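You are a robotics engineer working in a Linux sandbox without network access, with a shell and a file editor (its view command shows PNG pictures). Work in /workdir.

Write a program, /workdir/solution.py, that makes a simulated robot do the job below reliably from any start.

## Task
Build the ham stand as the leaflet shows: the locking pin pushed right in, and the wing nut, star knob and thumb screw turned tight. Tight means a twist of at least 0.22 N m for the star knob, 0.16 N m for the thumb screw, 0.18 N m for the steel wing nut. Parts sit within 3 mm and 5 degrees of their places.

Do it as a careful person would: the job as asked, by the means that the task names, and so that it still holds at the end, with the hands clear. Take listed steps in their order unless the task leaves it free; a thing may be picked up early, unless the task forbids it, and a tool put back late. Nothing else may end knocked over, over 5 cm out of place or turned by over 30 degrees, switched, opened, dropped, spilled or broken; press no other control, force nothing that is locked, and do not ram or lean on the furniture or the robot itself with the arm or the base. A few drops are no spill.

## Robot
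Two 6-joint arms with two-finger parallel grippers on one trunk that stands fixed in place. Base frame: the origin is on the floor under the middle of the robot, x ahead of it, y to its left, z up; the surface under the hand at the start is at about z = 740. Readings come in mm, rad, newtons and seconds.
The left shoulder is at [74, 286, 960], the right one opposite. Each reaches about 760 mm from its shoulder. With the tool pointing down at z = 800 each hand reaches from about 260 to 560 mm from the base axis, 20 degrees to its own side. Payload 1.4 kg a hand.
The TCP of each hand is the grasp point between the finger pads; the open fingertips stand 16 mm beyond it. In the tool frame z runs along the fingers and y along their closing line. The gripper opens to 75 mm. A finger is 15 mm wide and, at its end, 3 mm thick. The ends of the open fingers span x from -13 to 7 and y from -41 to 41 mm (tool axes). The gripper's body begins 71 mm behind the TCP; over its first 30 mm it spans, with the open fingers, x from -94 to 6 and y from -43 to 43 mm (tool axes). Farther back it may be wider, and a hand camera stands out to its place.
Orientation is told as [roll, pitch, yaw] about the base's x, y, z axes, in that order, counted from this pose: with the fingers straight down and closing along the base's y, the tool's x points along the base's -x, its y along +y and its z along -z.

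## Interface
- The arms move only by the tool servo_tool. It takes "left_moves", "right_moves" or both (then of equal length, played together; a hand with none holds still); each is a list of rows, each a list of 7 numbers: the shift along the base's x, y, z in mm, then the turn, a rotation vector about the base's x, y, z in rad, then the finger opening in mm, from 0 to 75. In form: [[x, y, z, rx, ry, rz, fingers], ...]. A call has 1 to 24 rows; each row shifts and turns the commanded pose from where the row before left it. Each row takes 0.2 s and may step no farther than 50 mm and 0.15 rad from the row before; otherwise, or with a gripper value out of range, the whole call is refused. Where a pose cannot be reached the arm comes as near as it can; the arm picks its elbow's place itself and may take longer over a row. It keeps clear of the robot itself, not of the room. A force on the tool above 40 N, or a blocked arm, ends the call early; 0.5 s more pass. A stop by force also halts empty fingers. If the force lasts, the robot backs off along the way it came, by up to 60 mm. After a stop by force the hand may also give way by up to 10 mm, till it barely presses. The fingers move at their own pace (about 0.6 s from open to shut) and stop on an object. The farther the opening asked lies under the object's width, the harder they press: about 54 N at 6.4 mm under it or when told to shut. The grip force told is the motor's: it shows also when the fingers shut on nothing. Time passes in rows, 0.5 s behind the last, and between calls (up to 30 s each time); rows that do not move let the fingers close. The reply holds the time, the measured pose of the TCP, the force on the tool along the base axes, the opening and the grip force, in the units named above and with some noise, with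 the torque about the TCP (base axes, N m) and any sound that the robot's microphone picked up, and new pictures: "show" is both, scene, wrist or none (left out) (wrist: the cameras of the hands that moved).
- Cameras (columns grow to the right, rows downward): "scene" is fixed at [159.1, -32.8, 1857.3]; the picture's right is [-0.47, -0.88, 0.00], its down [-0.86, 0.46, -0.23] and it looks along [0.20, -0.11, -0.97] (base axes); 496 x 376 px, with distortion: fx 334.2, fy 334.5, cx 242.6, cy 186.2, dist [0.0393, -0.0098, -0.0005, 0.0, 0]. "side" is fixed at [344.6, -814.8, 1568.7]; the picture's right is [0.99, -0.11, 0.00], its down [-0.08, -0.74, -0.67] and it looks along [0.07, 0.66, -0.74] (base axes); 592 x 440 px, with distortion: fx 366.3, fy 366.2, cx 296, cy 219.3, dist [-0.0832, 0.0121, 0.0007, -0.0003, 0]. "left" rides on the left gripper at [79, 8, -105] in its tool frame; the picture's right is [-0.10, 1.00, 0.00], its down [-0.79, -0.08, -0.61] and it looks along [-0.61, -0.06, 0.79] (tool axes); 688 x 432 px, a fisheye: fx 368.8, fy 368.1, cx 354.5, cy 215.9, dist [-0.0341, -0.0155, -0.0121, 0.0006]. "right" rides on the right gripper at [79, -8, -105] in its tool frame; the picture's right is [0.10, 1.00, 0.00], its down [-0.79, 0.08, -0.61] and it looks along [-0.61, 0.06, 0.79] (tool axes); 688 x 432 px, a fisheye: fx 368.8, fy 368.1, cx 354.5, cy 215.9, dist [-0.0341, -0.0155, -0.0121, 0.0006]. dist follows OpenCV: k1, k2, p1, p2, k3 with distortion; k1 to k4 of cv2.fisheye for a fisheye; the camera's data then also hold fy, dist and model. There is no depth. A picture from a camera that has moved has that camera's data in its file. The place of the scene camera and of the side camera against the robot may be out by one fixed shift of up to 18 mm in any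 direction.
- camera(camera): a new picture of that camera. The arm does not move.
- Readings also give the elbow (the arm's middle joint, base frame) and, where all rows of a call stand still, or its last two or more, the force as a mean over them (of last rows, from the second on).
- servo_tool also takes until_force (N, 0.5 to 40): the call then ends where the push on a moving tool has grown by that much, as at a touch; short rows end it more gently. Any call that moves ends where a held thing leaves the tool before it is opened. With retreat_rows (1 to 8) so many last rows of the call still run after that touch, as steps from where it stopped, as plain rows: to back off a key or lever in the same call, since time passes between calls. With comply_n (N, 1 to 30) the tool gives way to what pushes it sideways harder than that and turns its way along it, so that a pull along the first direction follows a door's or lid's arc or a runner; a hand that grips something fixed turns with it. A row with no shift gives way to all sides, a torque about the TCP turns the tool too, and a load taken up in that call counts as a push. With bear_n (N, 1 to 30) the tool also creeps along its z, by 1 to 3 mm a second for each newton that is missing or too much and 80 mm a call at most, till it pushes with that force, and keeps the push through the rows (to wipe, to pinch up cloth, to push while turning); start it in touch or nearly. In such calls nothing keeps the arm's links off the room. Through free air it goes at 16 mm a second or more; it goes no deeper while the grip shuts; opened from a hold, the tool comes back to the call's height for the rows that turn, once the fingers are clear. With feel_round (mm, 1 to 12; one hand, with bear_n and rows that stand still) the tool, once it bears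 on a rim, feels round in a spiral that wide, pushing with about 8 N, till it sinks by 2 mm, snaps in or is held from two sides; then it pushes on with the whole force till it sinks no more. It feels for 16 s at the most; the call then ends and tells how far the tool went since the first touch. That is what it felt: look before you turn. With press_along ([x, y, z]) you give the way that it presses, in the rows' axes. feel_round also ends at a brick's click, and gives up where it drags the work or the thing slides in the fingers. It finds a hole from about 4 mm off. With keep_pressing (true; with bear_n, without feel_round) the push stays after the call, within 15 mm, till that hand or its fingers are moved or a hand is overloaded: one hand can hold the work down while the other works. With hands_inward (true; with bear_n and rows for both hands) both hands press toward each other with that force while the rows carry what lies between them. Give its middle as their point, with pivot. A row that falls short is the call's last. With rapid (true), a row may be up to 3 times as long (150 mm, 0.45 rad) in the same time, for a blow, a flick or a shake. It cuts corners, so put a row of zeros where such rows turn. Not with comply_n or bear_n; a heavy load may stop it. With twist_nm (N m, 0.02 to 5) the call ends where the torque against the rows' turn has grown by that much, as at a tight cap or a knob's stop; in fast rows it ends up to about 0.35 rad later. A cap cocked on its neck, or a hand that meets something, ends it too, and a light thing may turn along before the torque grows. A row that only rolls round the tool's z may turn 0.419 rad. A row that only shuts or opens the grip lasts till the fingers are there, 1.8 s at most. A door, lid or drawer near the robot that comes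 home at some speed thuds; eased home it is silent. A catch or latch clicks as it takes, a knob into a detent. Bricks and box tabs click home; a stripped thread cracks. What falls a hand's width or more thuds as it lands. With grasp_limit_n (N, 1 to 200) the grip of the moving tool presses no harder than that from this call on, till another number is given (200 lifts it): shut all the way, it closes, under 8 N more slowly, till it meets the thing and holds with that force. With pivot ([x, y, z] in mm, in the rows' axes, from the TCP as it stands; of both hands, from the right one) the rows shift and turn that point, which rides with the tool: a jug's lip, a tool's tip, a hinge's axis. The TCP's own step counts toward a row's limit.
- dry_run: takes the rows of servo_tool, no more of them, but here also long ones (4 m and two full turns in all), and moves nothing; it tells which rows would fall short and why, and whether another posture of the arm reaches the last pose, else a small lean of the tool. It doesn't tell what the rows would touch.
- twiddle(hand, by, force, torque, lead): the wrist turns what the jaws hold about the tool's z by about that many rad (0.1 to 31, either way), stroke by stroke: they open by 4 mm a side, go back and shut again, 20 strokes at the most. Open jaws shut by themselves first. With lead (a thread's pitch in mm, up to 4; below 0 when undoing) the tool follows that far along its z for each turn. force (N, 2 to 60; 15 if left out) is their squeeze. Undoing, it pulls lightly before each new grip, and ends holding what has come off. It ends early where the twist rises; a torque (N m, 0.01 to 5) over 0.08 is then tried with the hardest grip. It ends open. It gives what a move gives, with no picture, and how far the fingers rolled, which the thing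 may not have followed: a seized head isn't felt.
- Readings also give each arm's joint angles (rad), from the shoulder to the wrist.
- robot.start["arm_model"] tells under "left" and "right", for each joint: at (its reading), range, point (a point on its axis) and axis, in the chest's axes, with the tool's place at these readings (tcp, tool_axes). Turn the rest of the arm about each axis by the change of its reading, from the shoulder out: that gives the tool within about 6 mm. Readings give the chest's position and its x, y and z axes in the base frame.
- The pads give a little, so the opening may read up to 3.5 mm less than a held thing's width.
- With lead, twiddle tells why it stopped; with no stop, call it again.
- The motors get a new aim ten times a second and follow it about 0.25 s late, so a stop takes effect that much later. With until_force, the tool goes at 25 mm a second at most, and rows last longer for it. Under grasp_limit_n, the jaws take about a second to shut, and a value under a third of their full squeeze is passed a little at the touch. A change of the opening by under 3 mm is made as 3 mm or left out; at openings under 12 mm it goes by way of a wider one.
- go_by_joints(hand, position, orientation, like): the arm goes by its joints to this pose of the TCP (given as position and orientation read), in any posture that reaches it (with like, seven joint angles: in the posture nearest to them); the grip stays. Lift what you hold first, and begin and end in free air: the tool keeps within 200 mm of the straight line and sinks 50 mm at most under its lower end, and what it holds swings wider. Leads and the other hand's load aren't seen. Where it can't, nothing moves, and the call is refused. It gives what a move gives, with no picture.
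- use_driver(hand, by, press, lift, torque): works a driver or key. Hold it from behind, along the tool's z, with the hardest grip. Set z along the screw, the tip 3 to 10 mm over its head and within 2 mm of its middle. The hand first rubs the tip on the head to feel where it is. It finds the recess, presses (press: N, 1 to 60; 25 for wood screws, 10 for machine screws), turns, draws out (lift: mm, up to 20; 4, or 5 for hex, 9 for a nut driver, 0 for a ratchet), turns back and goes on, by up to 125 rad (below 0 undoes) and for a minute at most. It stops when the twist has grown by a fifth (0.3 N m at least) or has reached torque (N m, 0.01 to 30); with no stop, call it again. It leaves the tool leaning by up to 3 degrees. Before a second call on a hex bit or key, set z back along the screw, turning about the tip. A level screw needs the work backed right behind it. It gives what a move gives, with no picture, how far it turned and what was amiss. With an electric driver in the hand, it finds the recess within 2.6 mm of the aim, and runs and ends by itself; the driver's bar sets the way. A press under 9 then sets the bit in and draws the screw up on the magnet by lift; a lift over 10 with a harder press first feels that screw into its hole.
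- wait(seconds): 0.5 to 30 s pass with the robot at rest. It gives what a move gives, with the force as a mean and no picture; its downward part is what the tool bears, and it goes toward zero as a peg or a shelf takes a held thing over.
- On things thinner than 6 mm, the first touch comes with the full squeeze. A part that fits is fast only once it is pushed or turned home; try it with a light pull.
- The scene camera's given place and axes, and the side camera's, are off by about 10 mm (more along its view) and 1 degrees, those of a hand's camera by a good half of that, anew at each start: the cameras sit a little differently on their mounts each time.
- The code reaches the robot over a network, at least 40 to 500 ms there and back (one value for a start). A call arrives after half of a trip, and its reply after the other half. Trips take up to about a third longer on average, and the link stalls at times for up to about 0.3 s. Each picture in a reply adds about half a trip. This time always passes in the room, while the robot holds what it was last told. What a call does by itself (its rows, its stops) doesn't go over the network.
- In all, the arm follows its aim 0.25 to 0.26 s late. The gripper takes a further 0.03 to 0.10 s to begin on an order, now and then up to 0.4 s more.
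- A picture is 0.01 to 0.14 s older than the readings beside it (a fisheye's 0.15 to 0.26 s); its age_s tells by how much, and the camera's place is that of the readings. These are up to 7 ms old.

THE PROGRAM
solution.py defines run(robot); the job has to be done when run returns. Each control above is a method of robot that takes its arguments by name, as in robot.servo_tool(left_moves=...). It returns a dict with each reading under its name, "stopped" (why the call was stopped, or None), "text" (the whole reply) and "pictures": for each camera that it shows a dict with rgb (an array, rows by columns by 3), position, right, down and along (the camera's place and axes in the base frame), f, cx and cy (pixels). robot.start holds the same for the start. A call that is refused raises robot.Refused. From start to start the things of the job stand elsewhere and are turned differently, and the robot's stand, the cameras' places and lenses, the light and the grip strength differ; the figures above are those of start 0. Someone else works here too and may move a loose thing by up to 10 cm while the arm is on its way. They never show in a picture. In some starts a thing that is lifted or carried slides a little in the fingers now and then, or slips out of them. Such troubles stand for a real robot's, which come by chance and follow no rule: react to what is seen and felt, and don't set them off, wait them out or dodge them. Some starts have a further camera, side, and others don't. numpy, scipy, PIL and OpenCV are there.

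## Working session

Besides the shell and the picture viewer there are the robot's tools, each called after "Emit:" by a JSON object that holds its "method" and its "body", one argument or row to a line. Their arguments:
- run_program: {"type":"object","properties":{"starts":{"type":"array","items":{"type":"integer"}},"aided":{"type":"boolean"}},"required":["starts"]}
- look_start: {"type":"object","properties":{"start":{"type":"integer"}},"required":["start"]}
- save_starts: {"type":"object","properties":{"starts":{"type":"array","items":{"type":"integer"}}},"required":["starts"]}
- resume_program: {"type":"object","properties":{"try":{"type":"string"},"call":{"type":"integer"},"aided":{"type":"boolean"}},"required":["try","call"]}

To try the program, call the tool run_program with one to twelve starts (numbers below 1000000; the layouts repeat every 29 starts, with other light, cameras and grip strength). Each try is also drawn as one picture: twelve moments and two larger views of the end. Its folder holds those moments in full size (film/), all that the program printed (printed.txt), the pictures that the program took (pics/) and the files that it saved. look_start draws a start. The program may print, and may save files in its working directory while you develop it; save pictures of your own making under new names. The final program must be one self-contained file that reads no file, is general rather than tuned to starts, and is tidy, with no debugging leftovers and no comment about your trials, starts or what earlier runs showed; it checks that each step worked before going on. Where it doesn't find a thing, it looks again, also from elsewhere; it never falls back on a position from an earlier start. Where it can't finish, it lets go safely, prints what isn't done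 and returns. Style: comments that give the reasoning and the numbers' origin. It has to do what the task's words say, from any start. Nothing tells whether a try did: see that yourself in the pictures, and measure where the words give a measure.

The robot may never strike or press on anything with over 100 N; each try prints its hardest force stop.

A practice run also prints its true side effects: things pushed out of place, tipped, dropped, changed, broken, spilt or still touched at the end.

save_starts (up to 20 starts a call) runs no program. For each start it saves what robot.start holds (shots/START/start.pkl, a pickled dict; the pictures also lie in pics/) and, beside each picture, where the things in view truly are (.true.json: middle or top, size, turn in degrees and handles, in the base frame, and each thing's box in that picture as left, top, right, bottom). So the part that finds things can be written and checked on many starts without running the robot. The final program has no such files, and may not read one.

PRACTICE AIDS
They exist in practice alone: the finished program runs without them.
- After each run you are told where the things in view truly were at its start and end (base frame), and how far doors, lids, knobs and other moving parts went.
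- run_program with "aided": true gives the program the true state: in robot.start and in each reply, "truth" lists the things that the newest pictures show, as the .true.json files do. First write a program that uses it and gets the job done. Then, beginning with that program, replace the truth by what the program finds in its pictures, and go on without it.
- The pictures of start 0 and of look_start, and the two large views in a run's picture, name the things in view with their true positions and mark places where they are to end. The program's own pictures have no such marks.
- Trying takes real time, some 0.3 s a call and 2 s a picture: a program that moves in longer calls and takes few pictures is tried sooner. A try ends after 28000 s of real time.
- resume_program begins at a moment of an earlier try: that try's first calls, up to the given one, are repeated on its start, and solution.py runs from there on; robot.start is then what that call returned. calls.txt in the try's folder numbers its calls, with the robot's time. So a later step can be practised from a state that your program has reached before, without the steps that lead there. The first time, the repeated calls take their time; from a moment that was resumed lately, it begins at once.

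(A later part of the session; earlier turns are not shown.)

```bash
cd /workdir && cat src/j_fitting.py
```

```text
# ------------------------------------------------------------------ fitting

class Joint:
    """Where a part belongs on its host.

    seat is its pose there, out the way out and tip the point of it that meets
    the host first. Heights count from the seat: at hover it is clear of the host,
    at stroke it meets the hole's mouth, from leave on it stays by itself and
    at thread it slides no farther. tight is the twist that a thread needs.
    """

    def __init__(self, kind, host, seat, stroke, out=Z, tip=(0, 0, 0), hover=0, leave=0, thread=0, tight=0):
        self.kind, self.host, self.seat, self.out, self.tip = kind, host, pose(seat), out, np.array(tip)
        self.hover, self.stroke, self.leave, self.thread = max(hover, stroke + 12), stroke, max(leave, thread), thread
        self.tight = tight


class Fitting:
    """Puts one part onto its host."""

    def __init__(self, hands, joint):
        self.hands, self.finder, self.bench, self.joint = hands, hands.finder, hands.bench, joint
        self.thing, self.host = self.bench.add(joint.kind), self.bench.add(joint.host)
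        self.arm, self.helper, self.turn = None, None, np.eye(4)

    @property
    def out(self):
        return self.host.pose[:3, :3] @ self.joint.out

    def place(self, height, turn=None):
        return self.host.pose @ shifted(self.joint.seat, height * self.joint.out) @ (self.turn if turn is None else turn)

    def tool(self, height):
        return self.place(height) @ inv(self.thing.local)

    def offset(self):
        """How far the part's tip is out of its seat, and how far aside."""
        miss = apply(self.thing.pose, self.joint.tip) - apply(self.place(0), self.joint.tip)
        return miss @ self.out, norm(np.cross(miss, self.out))

    def tables(self):
        """Each arm's costs of fitting the part, for each of its like turns and each grasp."""
        joint, holds, out = self.joint, grasps(self.joint.kind), {}
        tools = np.array([[self.place(joint.stroke, turn) @ grasp.tool for grasp in holds] for turn in joint.kind.same])
        for arm in self.bench.arms:
            # A camera behind the hole's mouth is of little help, and one straight over it sees no height.
            facing = unit((tools @ arm.camera.local)[..., :3, 3] - apply(self.place(joint.stroke), joint.tip)) @ self.out
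            # The part may sit some mm off in the grip. A grip that has to leave it half way costs 4 more.
            out[arm] = np.interp(facing, (0, 0.4, 0.82, 1), (5, 0, 0, 1.5)) + np.min([
                4 * (lowest > joint.thread) + self.hands.planner.table(
                    arm, self.thing, holds, [self.place(lowest, turn) for turn in joint.kind.same], self.out * (joint.hover - lowest))
                for lowest in {max(height - 4, 0) for height in (joint.thread, joint.leave)}], axis=0)
        return out

    def bring(self):
        """Fetches the part and holds it over its place."""
        if self.thing.parent is not self.host:
            self.finder.locate(self.thing)
        joint, tables = self.joint, self.tables()
        if min(costs.min() for costs in tables.values()) == np.inf:
            raise Trouble(f"no hand reaches the place of the {joint.kind.name}")
        self.arm = self.hands.fetch(self.thing, {arm: costs.min(axis=0) for arm, costs in tables.items()})
        self.helper = None
        self.turn = joint.kind.same[tables[self.arm][:, grasps(joint.kind).index(self.arm.grip)].argmin()]
        self.hands.go(self.arm, self.tool(joint.hover))

    def call_helper(self):
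        """The other hand's camera looks on from the side; if it did already, from a new one."""
        helper, joint, skin = self.bench.other(self.arm), self.joint, self.joint.kind.skin
        points = apply(self.place(joint.stroke + 5), skin[np.linalg.norm(skin - joint.tip, axis=1) < 30])
        used = [arm.camera.pose[:3, 3] for arm in filter(None, (self.arm, self.helper))]
        others = None, self.arm.solve(self.tool(joint.thread))[0]
        cost, joints = self.finder.viewpoints(helper, points, used, 30 * DEG, (self.thing,), others)
        note('helper cost', cost)
        self.helper = None
        if joints is not None:
            with contextlib.suppress(Trouble):
                self.bench.travel(helper, joints, 0)
                self.helper = helper

    def watch(self):
        """Both cameras look at the part and its host."""
        for arm in filter(None, (self.arm, self.helper)):
            self.hands.watch(arm, self.host, *[self.thing] * (arm.held is None))

    @property
    def tip(self):
        return apply(self.thing.local, self.joint.tip)

    def aim(self, gap, within, aside=0):
        self.arm.settle(shifted(self.tool(self.joint.stroke + gap), aside * np.ones(3)), within, self.tip, self.out)

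    def slide(self, distance):
        """Moves the part straight out by so many mm, or in."""
        self.arm.follow(self.arm.line(shifted(self.arm.pose, distance * self.out), 1.5), free=False)

    def probe(self, radius, sweep):
        """Sets the part's tip on its host and feels about in circles, going across by sweep where the wrist alone can't."""
        arm, stroke, along = self.arm, self.joint.stroke, np.outer(self.out, self.out)
        ease = (np.eye(3) - along) @ arm.levers(self.tip) @ arm.nimble(self.tip).T @ (np.eye(3) - along)
        aside = sweep / 2 * np.linalg.eigh(ease + along)[1][:, 0]
        arm.follow(arm.line(shifted(self.tool(stroke + 4), aside), 1))  # all joints take up the way in, and show their friction
        self.aim(3, 0.8, aside)
        note('  aimed', np.round(self.offset(), 1))
        arm.follow(arm.line(shifted(self.tool(stroke - 1), aside), 1), free=False)
        note('  touch', np.round(self.offset(), 1))
        # The arm is soft: 5 mm too far press with 1 to 2 N.
        arm.wiggle(shifted(self.tool(stroke - 1), -aside), -self.out, radius, self.tip, 5)
        note('  felt', np.round(self.offset(), 1))
        self.host.jolt()

    def enter(self):
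        """Gets the part's tip onto its host."""
        for attempt, sweep in enumerate((0, 5, -5, 0, 7, -7, 0, 9, -9)):
            self.aim(8, 2)
            if not sweep:
                self.call_helper()
            self.watch()
            if self.host.unseen > 3:
                raise Trouble(f"the {self.joint.host.name} is not where it was")
            self.probe(2 + 0.2 * attempt, sweep)
            for _ in range(2):
                self.slide(-5)
                self.watch()
                height, aside = self.offset()
                depth = self.joint.stroke - height
                note('enter', attempt, round(depth, 1), round(aside, 1), tr_note(self))
                if depth > max(aside, 3) and aside < 4.5:
                    return
                if depth < 2 or aside > 4.5:
                    break
            self.slide(depth + 8)
        raise Trouble(f"the {self.joint.kind.name} does not go on")

    def lowest(self):
        """How far in the hand can lead the part, the way it has come to hold it."""
        grip, heights = self.arm.grip, np.linspace(self.joint.leave, self.joint.thread, 20)
        costs = self.hands.planner.costs(self.arm, self.thing, np.array([self.tool(height) for height in heights]),
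                                         np.tile((grip.opening, grip.width), (20, 1)), 0 * Z)
        return heights[np.minimum.accumulate(costs < np.inf)].min(initial=self.joint.leave)

    def sink(self):
        """Leads the part on to its seat, backing off a little where it catches."""
        caught, lowest = 0, self.lowest()
        # In the grip the pictures may be some mm out, and the last quarter of the way it goes by itself.
        enough = lowest + max(3.7, (self.joint.stroke - lowest) / 4)
        while caught < (2 if self.offset()[0] < enough else 5):
            height = self.offset()[0]
            aim = max(height - 12, lowest - 4)
            if caught:
                self.slide(2)
            self.arm.wiggle(self.tool(aim), -self.out, 1 + 0.5 * caught, self.tip)
            self.host.jolt()
            if aim < lowest or self.offset()[0] > aim + 4:
                self.watch()
                note('sink', caught, np.round(self.offset(), 1), 'lowest', lowest, tr_note(self))
                if self.offset()[0] < lowest + 2.2:
                    return
                caught += self.offset()[0] > height - 2
        if self.offset()[0] > enough:
            raise Trouble(f"the {self.joint.kind.name} does not go home")

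    def release(self):
        self.arm.relax()
        height = np.clip(self.offset()[0], self.joint.thread, self.joint.leave)
        self.turn = np.eye(4)  # all its like turns are the same thing, and its own riders count from this one
        self.thing.put(self.host, self.place(height), [0.4, 0.4, 0.4, 0.008, 0.008, 0.008])
        self.hands.let_go(self.arm)
        self.watch()

    def fit(self):
        self.bring()
        mark(self, 'hover')
        self.enter()
        self.sink()
        self.release()
        mark(self, 'placed')

    def finish(self):
        """A part that has caught on its way is taken off and put on anew."""
        if not self.home():
            self.fit()

    def home(self):
        return self.offset()[0] < 2.5

    def guesses(self):
        """Poses at which the part may stand on its host."""
        return [self.thing.pose] + [self.place(height) for height in np.arange(0, self.joint.stroke, 5)]

    def inspect(self):
        """Measures in close looks how the part stands on its host; tells whether two of them show it there."""
        thing, shots, sigma = self.thing, [], [0.5, 0.5, 1.5, 0.015, 0.015, 2 / self.thing.model.radius]
        for _ in range(3):
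            shots += self.finder.close_looks(apply(thing.pose, self.joint.kind.skin), 2, (thing,), 35 * DEG, shots)

            def fits(where):
                thing.put(self.host, where, sigma if self.joint.out[2] else np.array(sigma)[[0, 2, 1, 3, 5, 4]])
                for shot in shots[-2:]:
                    with shot.revisit():
                        yield self.bench.fit(shot.arm, shot.view, thing).evidence
            list(fits(max(self.guesses(), key=lambda where: sum(fits(where)))))
            count = 0
            for shot in shots:
                with shot.revisit():
                    count += self.bench.observe(shot.arm, shot.view, thing, 0.2 if thing.kind is NUT else None)
            note('inspect', thing.kind.name, count, len(shots), np.round(self.offset(), 1), tr_note(self))
            if count > 1:
                return True
        return False

    def stands(self):
        """Whether the part is on its host at all."""
        if self.thing.parent is self.host and not self.inspect():
            self.thing.lose()
        return self.thing.parent is self.host

    def check(self):
        return self.stands() and self.home()

    def attempt(self):
        """Does what is still to be done of this step."""
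        if self.check():
            return
        if not self.stands():
            self.fit()
        self.finish()
        if not self.check():
            raise Trouble(f"the {self.joint.kind.name} is not home")

    def withdraw(self, arm):
        """Draws the part off its host, if it is partly on."""
        height, aside = self.offset()
        if aside < 10 and height < self.joint.hover:
            self.arm = arm
            self.slide(self.joint.hover - height)


class Pinning(Fitting):
    """The pin goes in level, beside the upright. Where no grip can follow it all the way, the fingertips push it home."""

    PIVOT = np.array([-180, 0, 0])
    angle = 0.0  # how far the stand has been swung

    def swung(self, angle):
        """The board's pose with its socket drawn aside; it turns about its far feet."""
        return turned(self.host.pose, apply(self.host.pose, self.PIVOT), angle * Z)

    def handle(self, angle):
        """The cost, the arm and the grasp of swinging the stand by its upright, taken low so that it does not tip."""
        post, planner = self.bench.things[POST], self.hands.planner
        holds = [grasp for grasp in grasps(POST) if grasp.depth == 5 and apply(grasp.tool, 5 * Z)[2] < 70]
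        costs = {arm: planner.wear(post, arm, holds) for arm in self.bench.arms}
        loose = [other for other in self.bench.things.values() if other.parent is self.bench.table and other is not self.host]
        for where in [self.swung(share * angle) for share in np.linspace(0, 1, 4)]:
            skin = apply(where, BOARD.skin)
            gap = min(other.model.distance(apply(inv(other.pose), skin)).min() for other in loose)
            if angle * self.angle >= 0 and min(gap - 5, -self.bench.top.distance(skin).max()) < 0:  # the way back is free
                return np.inf, None, None
            with self.host.suppose(None, where):
                for arm, row in costs.items():
                    row += planner.table(arm, post, holds, [post.pose], 0 * Z, row < np.inf)[0] / 4
        arm = min(costs, key=lambda arm: costs[arm].min())
        return costs[arm].min(), arm, holds[costs[arm].argmin()]

    def swing(self, angle):
        cost, arm, grasp = self.handle(angle)
        if cost == np.inf:
            raise Trouble("the stand can't be turned")
        self.hands.close_on(arm, self.bench.things[POST], grasp)
        pivot, start, got, force = apply(self.host.pose, self.PIVOT), arm.pose, 0.0, 2.5
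        # The stand slides under 3 to 4 N; the push grows until it does.
        while (angle - got) * np.sign(angle) > 0.015 and force < 10:
            step, before = np.clip(angle - got, -0.07, 0.07), got
            way = np.sign(angle) * unit(np.cross(Z, arm.pose[:3, 3] - pivot))
            stopped = arm.follow(arm.line(turned(start, pivot, (got + step) * Z), 2.5), free=False, lead=arm.strain(force * way, 5 * Z))
            got = wrap(heading(arm.pose[:3, 3] - pivot) - heading(start[:3, 3] - pivot))
            force += 10 if stopped else (got - before) / step < 0.5
            note('  swing', round(got / DEG, 1), force, arm.force, tilt_err(arm.pose, turned(start, pivot, got * Z)))
        self.host.lay(self.swung(got), 4, 0.03)
        self.angle += got
        self.hands.let_go(arm)
        self.finder.locate(self.host)

    def bring(self):
        """Where no hand gets at the cross hole well, the stand is first turned a little."""
        options = []
        for angle in np.array([0, 8, -8, 14, -14, 20, -20, 27, -27, 34, -34, 42, -42]) * DEG:
            cost = bool(angle) * 1.5 + abs(angle) * 2.5
            if cost < min(options, default=(np.inf,))[0] - 1 and (not angle or self.handle(angle)[0] < np.inf):
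                with self.host.suppose(None, self.swung(angle)):
                    options.append((cost + min(costs.min() for costs in self.tables().values()), abs(angle), angle))
        note('swing options', [(round(c, 1), round(a / DEG)) for c, _, a in options])
        if min(options)[2]:
            self.swing(min(options)[2])
        super().bring()

    def attempt(self):
        super().attempt()
        while abs(self.angle) > 0.1:
            self.swing(-np.clip(self.angle, -0.4, 0.4))

    def guesses(self):
        return [self.thing.pose] + [self.place(height, lying(Y, roll)) for height in np.arange(0, 45, 5) for roll in (0, 30, -30)]

    def finish(self):
        for _ in range(3):
            if not super().home():
                self.push()

    def push(self):
        height, square = self.offset()[0], np.eye(4)
        options = [(cost + poke.cost, arm, poke) for arm in self.bench.arms for poke, cost in zip(
            pokes(), self.hands.planner.table(arm, self.thing, pokes(), [self.place(0, square)], self.out * (height + 15))[0])]
        cost, arm, poke = min(options, key=lambda option: option[0])
        if cost == np.inf:
            raise Trouble("no finger reaches the locking pin")
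        if arm is not self.arm:
            self.finder.park(self.bench.other(arm))
            self.arm, self.helper = arm, None

        def tool(height):
            return self.place(height, square) @ poke.tool

        def tip():
            return (apply(arm.pose, 16 * Z) - apply(tool(0), 16 * Z)) @ self.out
        self.hands.go(arm, tool(height + 15), 0)
        self.watch()
        arm.settle(tool(self.offset()[0] + 6), 1, 16 * Z, self.out)
        for _ in range(8):
            # The pin slides under 2 N; from 6 N on the whole stand does.
            before = tip()
            arm.follow(arm.line(tool(max(before - 12, -3)), 2), free=False, lead=arm.strain(-2 * self.out))
            note('  push', round(before, 1), round(tip(), 1), arm.force)
            if tip() < -1 or before - tip() < 0.5:
                break
        self.thing.local = shifted(self.thing.local, self.joint.out * (np.clip(tip(), 0, height) - self.offset()[0]))
        self.thing.blur([0.1, 2, 0.1, 0.003, 0.2, 0.003])
        self.host.blur([1, 3, 0, 0, 0, 0.015])
        arm.follow(arm.line(tool(tip() + 15), 3))
        self.watch()
```

```bash
cd /workdir && cat src/k_threads.py; sed -n 1,200p src/g_search.py
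```

```text
# ------------------------------------------------------------------ threads

class Screwing(Fitting):
    """Turns a part down its thread, stroke by stroke. Its angle counts from its host's x; it falls as the part tightens."""

    LENGTH = 6 * 2 * np.pi  # from where a thread takes to its seat; measured, and the same for all three

    def __init__(self, hands, joint):
        super().__init__(hands, joint)
        self.start, self.turned, self.tight = 0.0, 0.0, False
        self.snag = -1.0    # how far it had turned when it last resisted
        self.idle = [0.06]  # N m that the reading shows while the thread runs free

    def angle(self):
        return heading((inv(self.host.pose) @ self.thing.pose)[:3, 0])

    def after(self, turn):
        """The part's pose after so much more of a turn."""
        return self.place(self.joint.thread * max(1 - (self.turned + turn) / self.LENGTH, 0), yawed(self.angle() - turn))

    def release(self):
        super().release()
        self.start, self.turned, self.tight, self.snag = self.angle(), 0.0, False, -1.0

    def guesses(self):
        half = np.pi / len(self.joint.kind.same)
        return [self.after(0) @ yawed(turn) for turn in np.arange(-half, half - 0.1, 15 * DEG)]

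    def stands(self):
        return super().stands() if self.turned < 2 * np.pi else self.inspect() or True  # a turn on, it can't fall off

    def check(self):
        """The count of turns tells that it is tight on its seat and not jammed on its way; else the pictures must."""
        return self.tight and (self.turned > self.LENGTH - 1 or super().check())

    def options(self, arm, depth):
        """Grips on the part's widest level, from above or aside, as (worth, run, arm, grasp); run is how far each can turn it.

        Worth more are the hand of the last stroke, upright fingers, and a paddle's faces rather than
        its edges, off which the pads slide at 0.4 to 0.6 N m.
        """
        planner, level = self.hands.planner, self.joint.kind.pinches[0][0][2]
        holds = [grasp for grasp in grasps(self.joint.kind)
                 if grasp.depth == depth and grasp.tool[2, 2] < 0.01 and abs(apply(grasp.tool, depth * Z)[2] - level) < 1]
        runs = np.full(len(holds), -np.inf)
        for turn in np.arange(0, np.clip(self.LENGTH + 0.7 - self.turned, 0.7, 3.3), 0.1):
            going = (runs > turn - 0.15) | (turn == 0)
            runs[planner.table(arm, self.thing, holds, [self.after(turn)], 0 * Z, going)[0] < 3] = turn
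        return [(run - 0.5 * grasp.tool[2, 2] - cost - 0.15 * (grasp.width > 10) + 0.4 * (arm is self.arm), run, arm, grasp)
                for grasp, run, cost in zip(holds, runs, planner.wear(self.thing, arm, holds)) if run > 0.15]

    def twist(self):
        """By how many N m the part resists more than a free thread does."""
        arm = self.arm
        return (arm.torque + np.cross(arm.pose[:3, 3] - self.thing.pose[:3, 3], arm.force) / 1000) @ self.out - np.median(self.idle)

    def grip(self):
        """Takes hold for the longest stroke and gives its length; nearer the fingertips only where room is short."""
        options = []
        for depth, arm in itertools.product((5, 9, 12), self.bench.arms):
            if depth == 5 or max((option[1] for option in options), default=0) < 5 / depth:
                options += self.options(arm, depth)
        if not options:
            raise Trouble(f"no hand can turn the {self.joint.kind.name}")
        _, run, self.arm, grasp = max(options, key=lambda option: option[0])
        self.hands.close_on(self.arm, self.thing, grasp, ((0, 1.3),))
        self.hands.planner.tried.pop()  # only grips that have failed are shunned
        self.turned += wrap(self.start - self.turned - self.angle())
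        note('stroke', self.arm.name, round(run / DEG), 'lean', round(np.arccos(-grasp.tool[2, 2]) / DEG), 'op', self.arm.opening, round(self.turned / 2 / np.pi, 2), np.round(self.offset(), 1), end='')
        return run

    def stroke(self):
        """Turns the part as far as one grip goes, or until it is tight."""
        run = self.grip()
        arm, grip, asked, got = self.arm, inv(self.after(0)) @ self.arm.pose, 0.0, 0.0
        # The grip as it has come out must leave room to draw back, too.
        turns = np.arange(0.15, run, 0.05)
        run = turns[arm.solve(np.array([self.after(turn) @ grip @ BACK for turn in turns]))[1] < 0.01].min(initial=run)
        while asked < run - 0.02 and not self.tight:
            # On its seat the twist grows by 0.7 to 1.4 N m a rad, so the steps there are short.
            past = self.turned - self.snag
            step = 0.04 if past < 0.1 else 0.12 if past < 0.5 else max(self.LENGTH - 0.8 - self.turned, 0.12)
            turns = np.linspace(asked, min(asked + step, run), int(min(step, run) / 0.09) + 3)[1:]
            path, asked = arm.through([self.after(turn - got) @ grip for turn in turns]), turns[-1]
            stopped = arm.follow(path, free=False, twist_nm=0.3)
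            turn = -heading((inv(self.after(0)) @ arm.pose @ inv(grip))[:3, 0])
            self.thing.put(self.host, self.after(turn), [0.05, 0.05, 0.1, 0.002, 0.002, 0.08])
            self.turned, got = self.turned + turn, got + turn
            if stopped or self.twist() > 0.1:
                self.snag = self.turned
            elif step > 0.5:
                self.idle.append(self.twist() + np.median(self.idle))
            note(f' {self.twist():.2f}', end='')
            if not arm.grip.holds(arm.opening):
                raise Trouble(f"the pads have slid off the {self.joint.kind.name}")
            # Two readings in a row must pass the mark by three times their noise.
            if self.twist() > self.joint.tight + 0.08:
                arm.clasp(0)
                self.tight = self.twist() > self.joint.tight + 0.07
            if stopped or len(path) < len(turns):
                break
        note('', arm.opening, 'TIGHT' * bool(self.tight))
        self.hands.let_go(arm)
        self.host.jolt()

    def finish(self):
        self.helper, self.tight = None, False
        for _ in range(120):
            if not self.tight and self.turned < 1.5 * self.LENGTH:
                self.stroke()


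# ------------------------------------------------------------------ finding things

def ramp(values, low, high):
    return ((values - low) / (high - low)).clip(0, 1)


class Shot:
    """A picture with the state of the arm that took it, kept for searching."""

    def __init__(self, arm, view):
        self.arm, self.view, self.state = arm, view, (arm.motors, arm.slack)
        hand = inv(arm.camera.local)
        self.screens = [(fingers(round(2 * arm.opening) / 2), hand, 1.5), (PALM, hand, 1.5)]
        self.clear = ~(self.cover(*self.screens[0][:2]) | self.cover(*self.screens[1][:2]))
        self.camera = arm.camera.pose

    @contextlib.contextmanager
    def revisit(self):
        """Thinks of the arm as it stood for this picture."""
        arm = self.arm
        now, (arm.motors, arm.slack) = (arm.motors, arm.slack), self.state
        arm.shake()
        yield
        arm.motors, arm.slack = now
        arm.shake()

    def cover(self, model, seen):
        """The pixels that a model covers, with a rim of 3 px."""
        mask = np.zeros(self.view.rgb.shape[:2], np.uint8)
        for solid in model.solids:
            ends = solid.points[[edge[:2] for edge in solid.edges]]
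            points = apply(seen, np.linspace(ends[:, 0], ends[:, 1], 9).reshape(-1, 3))
            points = points[points[:, 2] > 5]
            if len(points):
                cv2.fillConvexPoly(mask, cv2.convexHull(self.view.project(points).astype(np.int32)), 1)
        return cv2.dilate(mask, np.ones((7, 7), np.uint8)) > 0

    def at(self, image, points):
        """Values of an image at a grid of points of the room, and whether each is in view."""
        pixels = self.view.project(apply(inv(self.camera), points))
        return sample(image, pixels), self.view.inside(pixels) & (sample(self.clear.astype(np.uint8), pixels) > 0)

    def colours(self, green):
        """How wooden, steely and dark each pixel is against the table's green.

        Red over green exceeds the table's by 0.15 on steel and 0.45 on wood;
        green over blue by 0.4 on wood; the knob is a third as bright.
        """
        light, red, yellow = np.moveaxis(self.view.channels - green, 2, 0)
        wood = ramp(red, 0.15, 0.3) * ramp(yellow, 0.05, 0.2)
        dark = ramp(-light, 0.6, 0.95) * (1 - wood)
        return {"wood": wood, "dark": dark, "steel": ramp(red, 0.04, 0.11) * (1 - wood) * (1 - dark)}


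def level_grid(low, high, cell, height):
    x, y = np.meshgrid(np.arange(low[0], high[0], cell), np.arange(low[1], high[1], cell), indexing="ij")
    return np.dstack([x, y, np.full(x.shape, height)])


class Finder:
    """Searches the table for things by colour and shape, and confirms them by their edges."""

    # Inward swing, reach, pitch and inward turn of the hand for a round of pictures. Together
    # they show each spot of the table at least twice; 1000 mm up the hand passes over everything.
    ROUND = [(60, 300, 0, -70), (45, 250, 10, -35), (25, 380, 10, 10), (-15, 350, 10, 105),
             (0, 300, 10, -20), (-15, 350, 0, -70)]

    def __init__(self, bench):
        self.bench, self.green = bench, {}

    def station(self, arm, swing, reach, pitch, turn, height=1000):
        yaw = -arm.side * swing * DEG
        place = (60 + reach * np.cos(yaw), 300 * arm.side + reach * np.sin(yaw), height)
        return arm.solve(tool_pose(place, yaw, pitch * DEG) @ yawed(arm.side * turn * DEG))[0]

    def park(self, arm):
        goal = self.station(arm, -22, 220, 10, 0, 1020)
        if abs(arm.joints - goal).max() > 0.1:
            self.bench.travel(arm, goal)

    def round(self):
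        shots = []
        for arm in self.bench.arms:
            self.park(self.bench.other(arm))
            for station in self.ROUND:
                with contextlib.suppress(Trouble):
                    self.bench.travel(arm, self.station(arm, *station), 0, 15)  # shut fingers hide the least
                    shots.append(Shot(arm, arm.look()))
        return shots

    def calibrate(self):
        """Finds the board and learns the arms' errors from it; gives the pictures."""
        bench, shots = self.bench, self.round()
        self.find_table(shots)
        self.find_board(shots)
        for arm in bench.arms[::-1]:
            self.park(bench.other(arm))
            for _ in range(5):
                with contextlib.suppress(Trouble):
                    bench.travel(arm, self.telling_view(arm))
                    view = arm.look()
                    bench.observe(arm, view, bench.things[BOARD])
                    shots.append(Shot(arm, view))
        for shot in shots:
            with shot.revisit():
                shot.camera = shot.arm.camera.pose
        self.find_table(shots)
        return shots

    def survey(self, shots):
        self.find_leaflet(shots)
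        for kind in (HOLDER, ARM, POST, PIN, RING, REST, KNOB, NUT, SCREW):
            self.find(kind, shots)
        self.bench.floor = TABLE - 1  # a fingertip may graze it

    def find_table(self, shots):
        """The table's colour in each camera, and where that colour ends."""
        grid = level_grid((100, -900), (1100, 900), 8, TABLE)
        votes = np.zeros(grid.shape[:2])
        for arm in self.bench.arms:
            seen = [(shot, *shot.at(shot.view.channels, grid)) for shot in shots if shot.arm is arm]
            # Nothing else there has so little red in it as the table.
            middle = (abs(grid[..., :2] - (450, 0)) < (250, 450)).all(axis=-1)
            colours = np.vstack([values[ok & middle] for _, values, ok in seen])
            self.green[arm] = np.median(colours[colours[:, 1] < np.percentile(colours[:, 1], 60)], axis=0)
            for shot, values, ok in seen:
                votes += ok * np.where(abs(values - self.green[arm])[..., 1:].max(axis=-1) < 0.07, 1, -1)
        # Narrow bits of green elsewhere are worn away; the 16 mm that this takes off the top are given back, less 6.
        patches = cv2.connectedComponents(cv2.erode((votes > 0).astype(np.uint8), np.ones((5, 5), np.uint8)))[1]
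        sizes = np.bincount(patches[patches > 0])  # board and leaflet may cut the green in two
        cells = grid[sizes[patches] > 0.1 * sizes.max()]
        middle, size, angle = cv2.minAreaRect(np.float32(cells[:, :2]))
        corners = cv2.boxPoints((middle, (size[0] + 20, size[1] + 20), angle))
        self.bench.top = Solid([(*corner, z) for corner in corners for z in (0, 2000)])

    def find_leaflet(self, shots):
        """It stands on a patch of table that no picture shows, facing the robot; green shows before and beside it."""
        grid, board = level_grid((100, -900), (1100, 900), 8, TABLE), self.bench.things[BOARD]
        free = np.zeros(grid.shape[:2])
        for shot in shots:
            values, ok = shot.at(shot.view.channels, grid)
            free = np.maximum(free, ok & (abs(values - self.green[shot.arm])[..., 1:].max(axis=-1) < 0.07))
        free[BOARD.model.distance(apply(inv(board.pose), grid + 10 * Z)) < 8] = 0.5
        found = []
        for yaw in np.arange(-135, -45, 2) * DEG:
            x, y, _ = np.moveaxis(apply(yawed(-yaw), level_grid((-320, -320), (321, 321), 8, 0)), -1, 0)
            inside = (abs(x) < 206) & (y > 4) & (y < 190)
            before, beside = (abs(x) < 210) & (abs(y + 12) < 10), (abs(abs(x) - 225) < 12) & (abs(y - 40) < 50)
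            scores = cv2.filter2D(free, -1, sum(sign * part / part.sum() for sign, part in ((-2, inside), (1, before), (1, beside))))
            found.append((scores.max(), yawed(yaw, grid.reshape(-1, 3)[scores.argmax()])))
        score, where = max(found, key=lambda entry: entry[0])
        if score > 1:  # of 2
            self.bench.add(LEAFLET).lay(where, 8, 0.03)

    def find_board(self, shots):
        bench = self.bench
        guess = self.candidates(BOARD, self.paint(BOARD, shots))[0][1]
        shots = sorted(shots, key=lambda shot: -self.share(shot, BOARD, guess))
        # Before they are calibrated, the cameras are up to 20 mm and some degrees off.
        ends = [self.weigh(BOARD, guess @ turn, shots, [10, 10, 8, 0.03, 0.03, 0.04]) for turn in BOARD.alike]
        board = bench.add(BOARD)
        bench.table.blur([15, 15, 0, 0, 0, 0.04], guess)
        board.lay(max(ends, key=lambda end: end[0])[1], 0.1, 0.0005)
        count = 0
        for shot in shots:
            if self.share(shot, BOARD, board.pose) > 0.3:
                with shot.revisit():
                    count += bench.observe(shot.arm, shot.view, board, 0.5, shot.screens)
        if count < 3:
            raise Trouble("the board is not found")

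    def telling_view(self, arm):
        """Link angles that show the board and at which the arm's pose is least sure."""
        bench, board = self.bench, self.bench.things[BOARD]
        joints = bench.rng.uniform([-0.4, -0.8, 0.7, -0.6, 0.6, -1.8], [1.1, 1.0, 2.4, 1.4, 2.5, 1.8], (3000, 6))
        tools = forward(arm.side, joints)[0]
        seen = apply(inv(tools @ arm.camera.local), board.middle[None])[:, 0]
        # The middle of the picture's free half lies 16 degrees above its centre.
        good = (unit(seen) @ (0, -0.28, 0.96) > 0.95) & (seen[:, 2] < 480) & (tools[:, 0, 3] < 520)
        joints = joints[good & (arm.solve(tools)[1] > 0.08)][:60]
        joints = joints[bench.clearance(arm, joints, arm.opening) > 20]
        if not len(joints):
            raise Trouble("no view of the board")
        doubts = []
        for angles in joints:
            slopes = arm.features(angles, np.sign(arm.joints - angles))[:, :-6]
            doubt = slopes @ bench.belief.covariance[arm.slot, arm.slot][:-6, :-6] @ slopes.T
            lever = np.diag([1, 1, 1, 150, 150, 150]) @ jacobian(arm.side, angles)
            doubts.append(np.trace(lever @ doubt @ lever.T))
        return joints[np.argmax(doubts)]

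    def viewpoints(self, arm, points, used=(), rise=55 * DEG, ignore=(), others=(None,)):
        """(cost, link angles) of the best place for a camera to see some points from, if there is one.

        It is near, about rise above level, far in angle from the camera places already used,
        and clear of the other arm at each of some link angles.
        """
        bench, rng, count, middle = self.bench, self.bench.rng, 9000, np.mean(points, axis=0)
```

```bash
cd /workdir && sed -n 200,447p src/g_search.py
```

```text
        bench, rng, count, middle = self.bench, self.bench.rng, 9000, np.mean(points, axis=0)
        high, around = rng.normal(rise, 0.3, count).clip(0.1, 1.5), rng.uniform(0, 2 * np.pi, count)
        ways = np.column_stack([np.cos(high) * np.cos(around), np.cos(high) * np.sin(around), np.sin(high)])
        least = 130 + 1.2 * np.linalg.norm(points - middle, axis=1).max()
        distance = least + rng.exponential(60, count)
        right = unit(np.cross(ways, rng.normal(size=(count, 3))))
        cameras = np.tile(np.eye(4), (count, 1, 1))
        # The part of the picture that the fingers leave free lies 17 degrees above its centre.
        cameras[:, :3, :3] = np.stack([right, np.cross(right, ways), -ways], axis=-1) @ rot(-17 * DEG * X)
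        cameras[:, :3, 3] = middle + ways * distance[:, None]
        joints, reach = arm.solve(cameras @ inv(arm.camera.local))
        costs = (distance - least) / 60 + 2 * abs(high - rise) + 0.05 / reach.clip(0.01) + 0.3 * abs(joints - arm.joints).max(axis=1)
        for place in used:
            costs += 4 * (ways @ unit(place - middle)).clip(0) ** 4
        order = [k for k in np.argsort(costs) if reach[k] > 0.08]
        other = bench.other(arm)
        screens = [(thing.model, thing.pose) for thing in bench.things.values() if thing not in ignore]
        screens.append((hand_body(round(other.opening)), other.pose))
        links, best = LINK_SHARES @ forward(other.side, other.joints)[1], (np.inf, None)
        while order and costs[order[0]] < best[0]:
            free, order = np.array(order[:200]), order[200:]
            for angles in others:
                free = free[bench.clearance(arm, joints[free], 0, others=angles) > 22] if len(free) else free
            for k in free[costs[free] < best[0]]:
                eye = cameras[k, :3, 3]
                hidden = np.any([model.hides(apply(inv(where), eye), apply(inv(where), points)) for model, where in screens], axis=0)
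                behind = (cdist(np.linspace(eye, middle, 12), links) < LINK_RADII).any()
                best = min(best, (costs[k] + 8 * max(hidden.mean(), behind), joints[k]), key=lambda entry: entry[0])
        return best

    def close_looks(self, points, count, ignore=(), rise=50 * DEG, before=()):
        """Pictures of some points from near by, each from another side than those before."""
        bench, shots = self.bench, []
        for _ in range(count + 2):
            used = [shot.camera[:3, 3] for shot in (*before, *shots)]
            options = [(*self.viewpoints(arm, points, used, rise, ignore), arm) for arm in bench.arms if not arm.held]
            _, joints, arm = min(options, key=lambda option: option[0])
            with contextlib.suppress(Trouble):
                if joints is not None:
                    self.park(bench.other(arm))
                    bench.travel(arm, joints, 0)
                    view = arm.look()
                    bench.scan(arm, view, ())
                    shots.append(Shot(arm, view))
            if len(shots) == count:
                break
        return shots

    def locate(self, thing):
        """Makes sure of where a loose thing lies: it looks where the thing was, then round there, then all over the table."""
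        was, wrong = thing.middle, []
        if not thing.lost and self.confirm(thing):
            return
        for near in (True, False, True, False)[int(was[2] < TABLE):]:
            # Till the thing is found the hands keep above its full height.
            for arm in self.bench.arms:
                self.park(arm)
            self.bench.floor = TABLE + min(2 * thing.model.radius, 190)
            shots = self.close_looks(was + box(both(80), both(80), (0,)), 3, (thing,), 65 * DEG) if near else self.round()
            self.bench.floor = TABLE - 1
            for _ in range(2):
                if self.find(thing.kind, shots, was[:2] + [[-220], [220]] if near else None, wrong):
                    if self.confirm(thing):
                        return
                    wrong.append(thing.middle)
        raise Trouble(f"the {thing.kind.name} is not found")

    def confirm(self, thing):
        """Close looks tell whether a thing is about where it is believed to be, and how it lies there."""
        kind = thing.kind
        shots = self.close_looks(apply(thing.pose, kind.skin), 2, (thing,))
        reach = kind.model.radius + 20
        if not shots or not self.find(kind, shots, thing.middle[:2] + [[-reach], [reach]], believed=[thing.pose]):
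            return False
        if kind is POST:  # its cross hole shows only from low down
            foot = kind.skin[kind.skin[:, 2] < 40]
            shots += self.close_looks(apply(thing.pose, foot), 1, (thing,), 20 * DEG)
        evidence, count = np.zeros(len(kind.alike)), 0
        for shot in shots:
            with shot.revisit():
                count += self.bench.observe(shot.arm, shot.view, thing)
                evidence += [self.bench.fit(shot.arm, shot.view, thing, turn=turn).evidence for turn in kind.alike]
        note('confirm', kind.name, count, len(shots), evidence.round(1))
        if evidence.argmax():
            thing.lay(thing.pose @ kind.alike[evidence.argmax()], 2, 2 / kind.model.radius)
        return count >= min(len(shots), 2)

    def share(self, shot, kind, where):
        return shot.at(shot.view.channels, apply(where, kind.skin)[None])[1].mean()

    def best_shots(self, kind, where, shots, count=3):
        middle = apply(where, kind.model.middle)
        return sorted(shots, key=lambda shot: -self.share(shot, kind, where) / norm(shot.camera[:3, 3] - middle))[:count]

    def paint(self, kind, shots):
        """For each picture, where it has a thing's colour, and where that counts: what a known thing explains says nothing."""
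        images = {}
        for shot in shots:
            colours = shot.colours(self.green[shot.arm])
            known = np.zeros(shot.clear.shape, np.float32)
            for other in self.bench.others(kind):
                covered = shot.cover(other.model, inv(shot.camera) @ other.pose)
                known = np.maximum(known, covered * (colours["wood"] if other.kind.colour == "wood" else 1))
            images[shot] = np.dstack([colours[kind.colour], 1 - known]).astype(np.float32)
        return images

    def read(self, shot, image, grid):
        """A painted picture's colour at some points, and how far it counts: not where they are seen against floor or wall."""
        (values, ok), eye = shot.at(image, grid), shot.camera[:3, 3]
        behind = eye + (grid - eye) * (TABLE - eye[2]) / (grid[..., 2:] - eye[2]).clip(max=-1)
        return values[..., 0], values[..., 1] * (ok & (self.bench.top.distance(behind) < 0))

    def candidates(self, kind, images, area=None):
        """Poses at which the thing's colour fills its cross-sections and ends at their rims, best first."""
        bounds = np.percentile(self.bench.top.points[:, :2], (0, 100), axis=0)
        low, high = bounds if area is None else np.clip(area, *bounds)
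        cell = float(np.clip(kind.model.radius / 18, 2.5, 8))
        pad = int((kind.model.radius + 30) / cell)
        yaws = np.linspace(0, 2 * np.pi, int(np.clip(kind.model.radius / 2, 24, 72)), endpoint=False)
        rng, found = np.random.default_rng(0), []
        for rest in kind.rests + kind.perches:
            rest = shifted(rest, -apply(rest, kind.model.middle) * (1, 1, 0))
            levels = []
            for height in np.percentile(apply(rest, kind.skin)[:, 2], [15, 50, 85]) - 1:
                grid, total, weight = level_grid(low, high, cell, height), 0.02, 0.3
                for shot, image in images.items():
                    colour, trust = self.read(shot, image, grid)
                    trust *= 300 ** 2 / ((grid - shot.camera[:3, 3]) ** 2).sum(axis=-1)
                    total, weight = total + trust * colour, weight + trust
                local = level_grid((-pad * cell,) * 2, (pad * cell,) * 2, cell, height)
                inside = kind.model.gap(apply(inv(rest), local)) < 1.5
                away = cv2.distanceTransform((~inside).astype(np.uint8), cv2.DIST_L2, 3) * cell
                rim = (away > cell) & (away < 8 + 2 * cell)
                levels.append((np.pad((total / weight) ** 1.5, 2 * pad, constant_values=0.2).astype(np.float32),
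                               [rng.permutation(local[part])[:70] for part in (inside, rim)]))
            # Only spots with much of the colour about them are worth all the turns.
            size = 2 * int(0.4 * kind.model.radius / cell) + 3
            dense = cv2.blur(sum(level for level, _ in levels), (size, size))[2 * pad:-2 * pad, 2 * pad:-2 * pad]
            dense -= 0.7 * cv2.blur(dense, (3 * size, 3 * size))
            i, j = np.unravel_index(np.argsort(-dense, axis=None)[:2500], dense.shape)
            scores = np.zeros((len(yaws), len(i)))
            for score, yaw in zip(scores, yaws):
                for level, parts in levels:
                    for sign, points in zip((1, -1), parts):
                        steps = np.round(apply(yawed(yaw), points)[:, :2] / cell).astype(int) + 2 * pad
                        cells = (i * level.shape[1] + j)[:, None] + steps @ (level.shape[1], 1)
                        score += sign * level.ravel()[cells].mean(axis=1) / len(levels)
            for _ in range(5):
                k, n = np.unravel_index(scores.argmax(), scores.shape)
                found.append((scores[k, n], yawed(yaws[k], grid[i[n], j[n]] * (1, 1, 0)) @ rest))
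                near = np.hypot(i - i[n], j - j[n]) * cell < 0.3 * kind.model.radius + 8
                scores[np.outer(self.twins(kind, rest, yaws, yaws[k]) | kind.small, near)] = -1
        return sorted(found, key=lambda entry: -entry[0])

    def overlaps(self, kind, poses, shot, image, cell, reach):
        """How well the outlines of some poses cover the thing's colour in a picture (0 to 1), for each shift on the table.

        Gives also the share of each pose that the picture shows.
        """
        eye, middle, points = shot.camera[:3, 3], apply(poses[0], kind.model.middle), apply(poses, kind.cloud)
        shown = np.ones(points.shape[:2], bool)
        for other in self.bench.others(kind):
            back = inv(other.pose)
            shown[shown] = ~other.model.hides(apply(back, eye), apply(back, points[shown]))
        # Outline and colour are both cast onto the level through the thing's middle.
        flat = eye + (points - eye) * (middle[2] - eye[2]) / (points[..., 2:] - eye[2]).clip(max=-20)
        cells = ((flat - middle)[..., :2] / cell).round().astype(int).clip(-60, 60)
        half = abs(cells).max() + 6
        size = (half + reach + 0.5) * cell
        colour, trust = self.read(shot, image, level_grid(middle[:2] - size + cell / 2, middle[:2] + size, cell, middle[2]))
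        masks = np.zeros((len(poses), 2 * half + 1, 2 * half + 1), np.float32)
        masks[(np.nonzero(shown)[0], *(cells[shown] + half).T)] = 1
        masks = np.array([cv2.morphologyEx(mask, cv2.MORPH_CLOSE, np.ones((3, 3))) for mask in masks])
        halos = np.array([cv2.dilate(mask, np.ones((13, 13))) for mask in masks])
        common, own, near = (np.tensordot(shapes, sliding_window_view(layer, shapes.shape[1:]), ((1, 2), (2, 3)))
                             for shapes, layer in ((masks, trust * colour), (masks, trust), (halos, trust * colour)))
        return common / (own + near - common + 5), shown.mean(axis=1) * own[:, reach, reach] / (masks.sum(axis=(1, 2)) + 1)

    def silhouettes(self, kind, guess, images):
        """Poses near a guess whose outlines match the pictures, best first."""
        cell, found = kind.model.radius / 14, []
        reach, slip = int(6 + 8 / cell), 2 * round(4 / cell) + 1  # the cameras' places disagree by up to 4 mm
        yaws, shots = np.arange(0, 360, 10) * DEG, self.best_shots(kind, guess, images, 4)
        for rest in kind.rests + kind.perches:
            rest = shifted(rest, -apply(rest, kind.model.middle) * (1, 1, 0))
            poses = np.array([yawed(yaw, apply(guess, kind.model.middle) * (1, 1, 0)) @ rest for yaw in yaws])
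            total, weight = 0, 0.2
            for shot in shots:
                maps, shares = self.overlaps(kind, poses, shot, images[shot], cell, reach)
                maps = 0.9 * maximum_filter(maps, (1, slip, slip)) + 0.1 * maps
                total, weight = total + maps * shares[:, None, None], weight + shares[:, None, None]
            scores = total / weight
            for _ in range(2):
                k, i, j = np.unravel_index(scores.argmax(), scores.shape)
                found.append((scores[k, i, j], shifted(poses[k], cell * np.array([i - reach, j - reach, 0]))))
                scores[self.twins(kind, rest, yaws, yaws[k])] = 0
        least = max(0.3, 0.75 * max(score for score, _ in found))
        return [(score, where) for score, where in found if score > least]

    def twins(self, kind, rest, yaws, yaw):
        """Which turns of a thing on the table are much the same as this one."""
        twins = [yawed(yaw) @ rest @ turn @ inv(rest) for turn in kind.same]
        return np.any([abs(wrap(yaws - heading(twin[:3, 0]))) < 0.7 for twin in twins if twin[2, 2] > 0.9], axis=0)

    def vacant(self, kind, where):
        """Whether a pose leaves the known things their room."""
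        skin = apply(where, kind.skin)
        return all((other.model.gap(apply(inv(other.pose), skin)) < -3).mean() < 0.1 for other in self.bench.others(kind))

    def weigh(self, kind, where, shots, sigma=None):
        """Fits a guess in the three best pictures; gives the evidence and the mean of the fitted poses."""
        middle = apply(where, kind.model.middle)
        size = max(kind.model.radius / 70, 1)
        root = adjoint(inv(where) @ pose(middle)) * (sigma or [3 * size, 3 * size, 1.5, 0.012, 0.012, 0.12 / size])
        fits = []
        for shot in self.best_shots(kind, where, shots):
            back = inv(shot.camera)
            screens = shot.screens + [(other.model, back @ other.pose, -0.3) for other in self.bench.others(kind)]
            fits.append(Fit(shot.view, kind.model, back @ where, root @ root.T, screens))
        weights = np.array([max(fit.evidence, 0) + 1e-3 for fit in fits])
        moved = where @ from_twist(weights @ [fit.twist for fit in fits] / weights.sum())
        turn = rotvec(moved[:3, :3] @ where[:3, :3].T)[2]
        where = shifted(turned(where, middle, turn * Z), (apply(moved, kind.model.middle) - middle) * (1, 1, 0))
        return sum(fit.evidence for fit in fits) / max(sum(fit.count for fit in fits), 10), where

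    def find(self, kind, shots, area=None, wrong=(), believed=()):
        """Looks for a thing in some pictures, except at places known to be wrong, and if it is there believes so."""
        images, tried = self.paint(kind, shots), list(wrong)
        # Colour and edges together score 0.7 or more on a small thing and under 0.4 elsewhere; on a big one over 0.2.
        best, answer, self.log = 0.45 if kind.small else 0.1, None, []
        candidates = self.candidates(kind, images, area)
        for score, guess in [(max(candidates[0][0], 0.05), where) for where in believed] + candidates[:12 if kind.small else 5]:
            place = apply(guess, kind.model.middle)
            if score < 0.05 or any(norm((place - other)[:2]) < 12 for other in tried) or (kind.small and best > 0.65):
                continue
            if kind.small:  # cross-sections tell where it is, but not how it lies
                tried.append(place)
                guesses = self.silhouettes(kind, guess, images)
            else:
                guesses = [(score, guess)] * bool(score > 0.7 * candidates[0][0])
            for (score, guess), turn in itertools.product(guesses, kind.alike):
                evidence, where = self.weigh(kind, guess @ turn, shots)
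                self.log.append((kind, score, evidence, where))
                if evidence + score > best and self.vacant(kind, where):
                    best, answer = evidence + score, where
        if answer is not None:
            self.bench.add(kind).lay(answer, 3, min(4 / kind.model.radius, 0.15))
        return answer is not None
```

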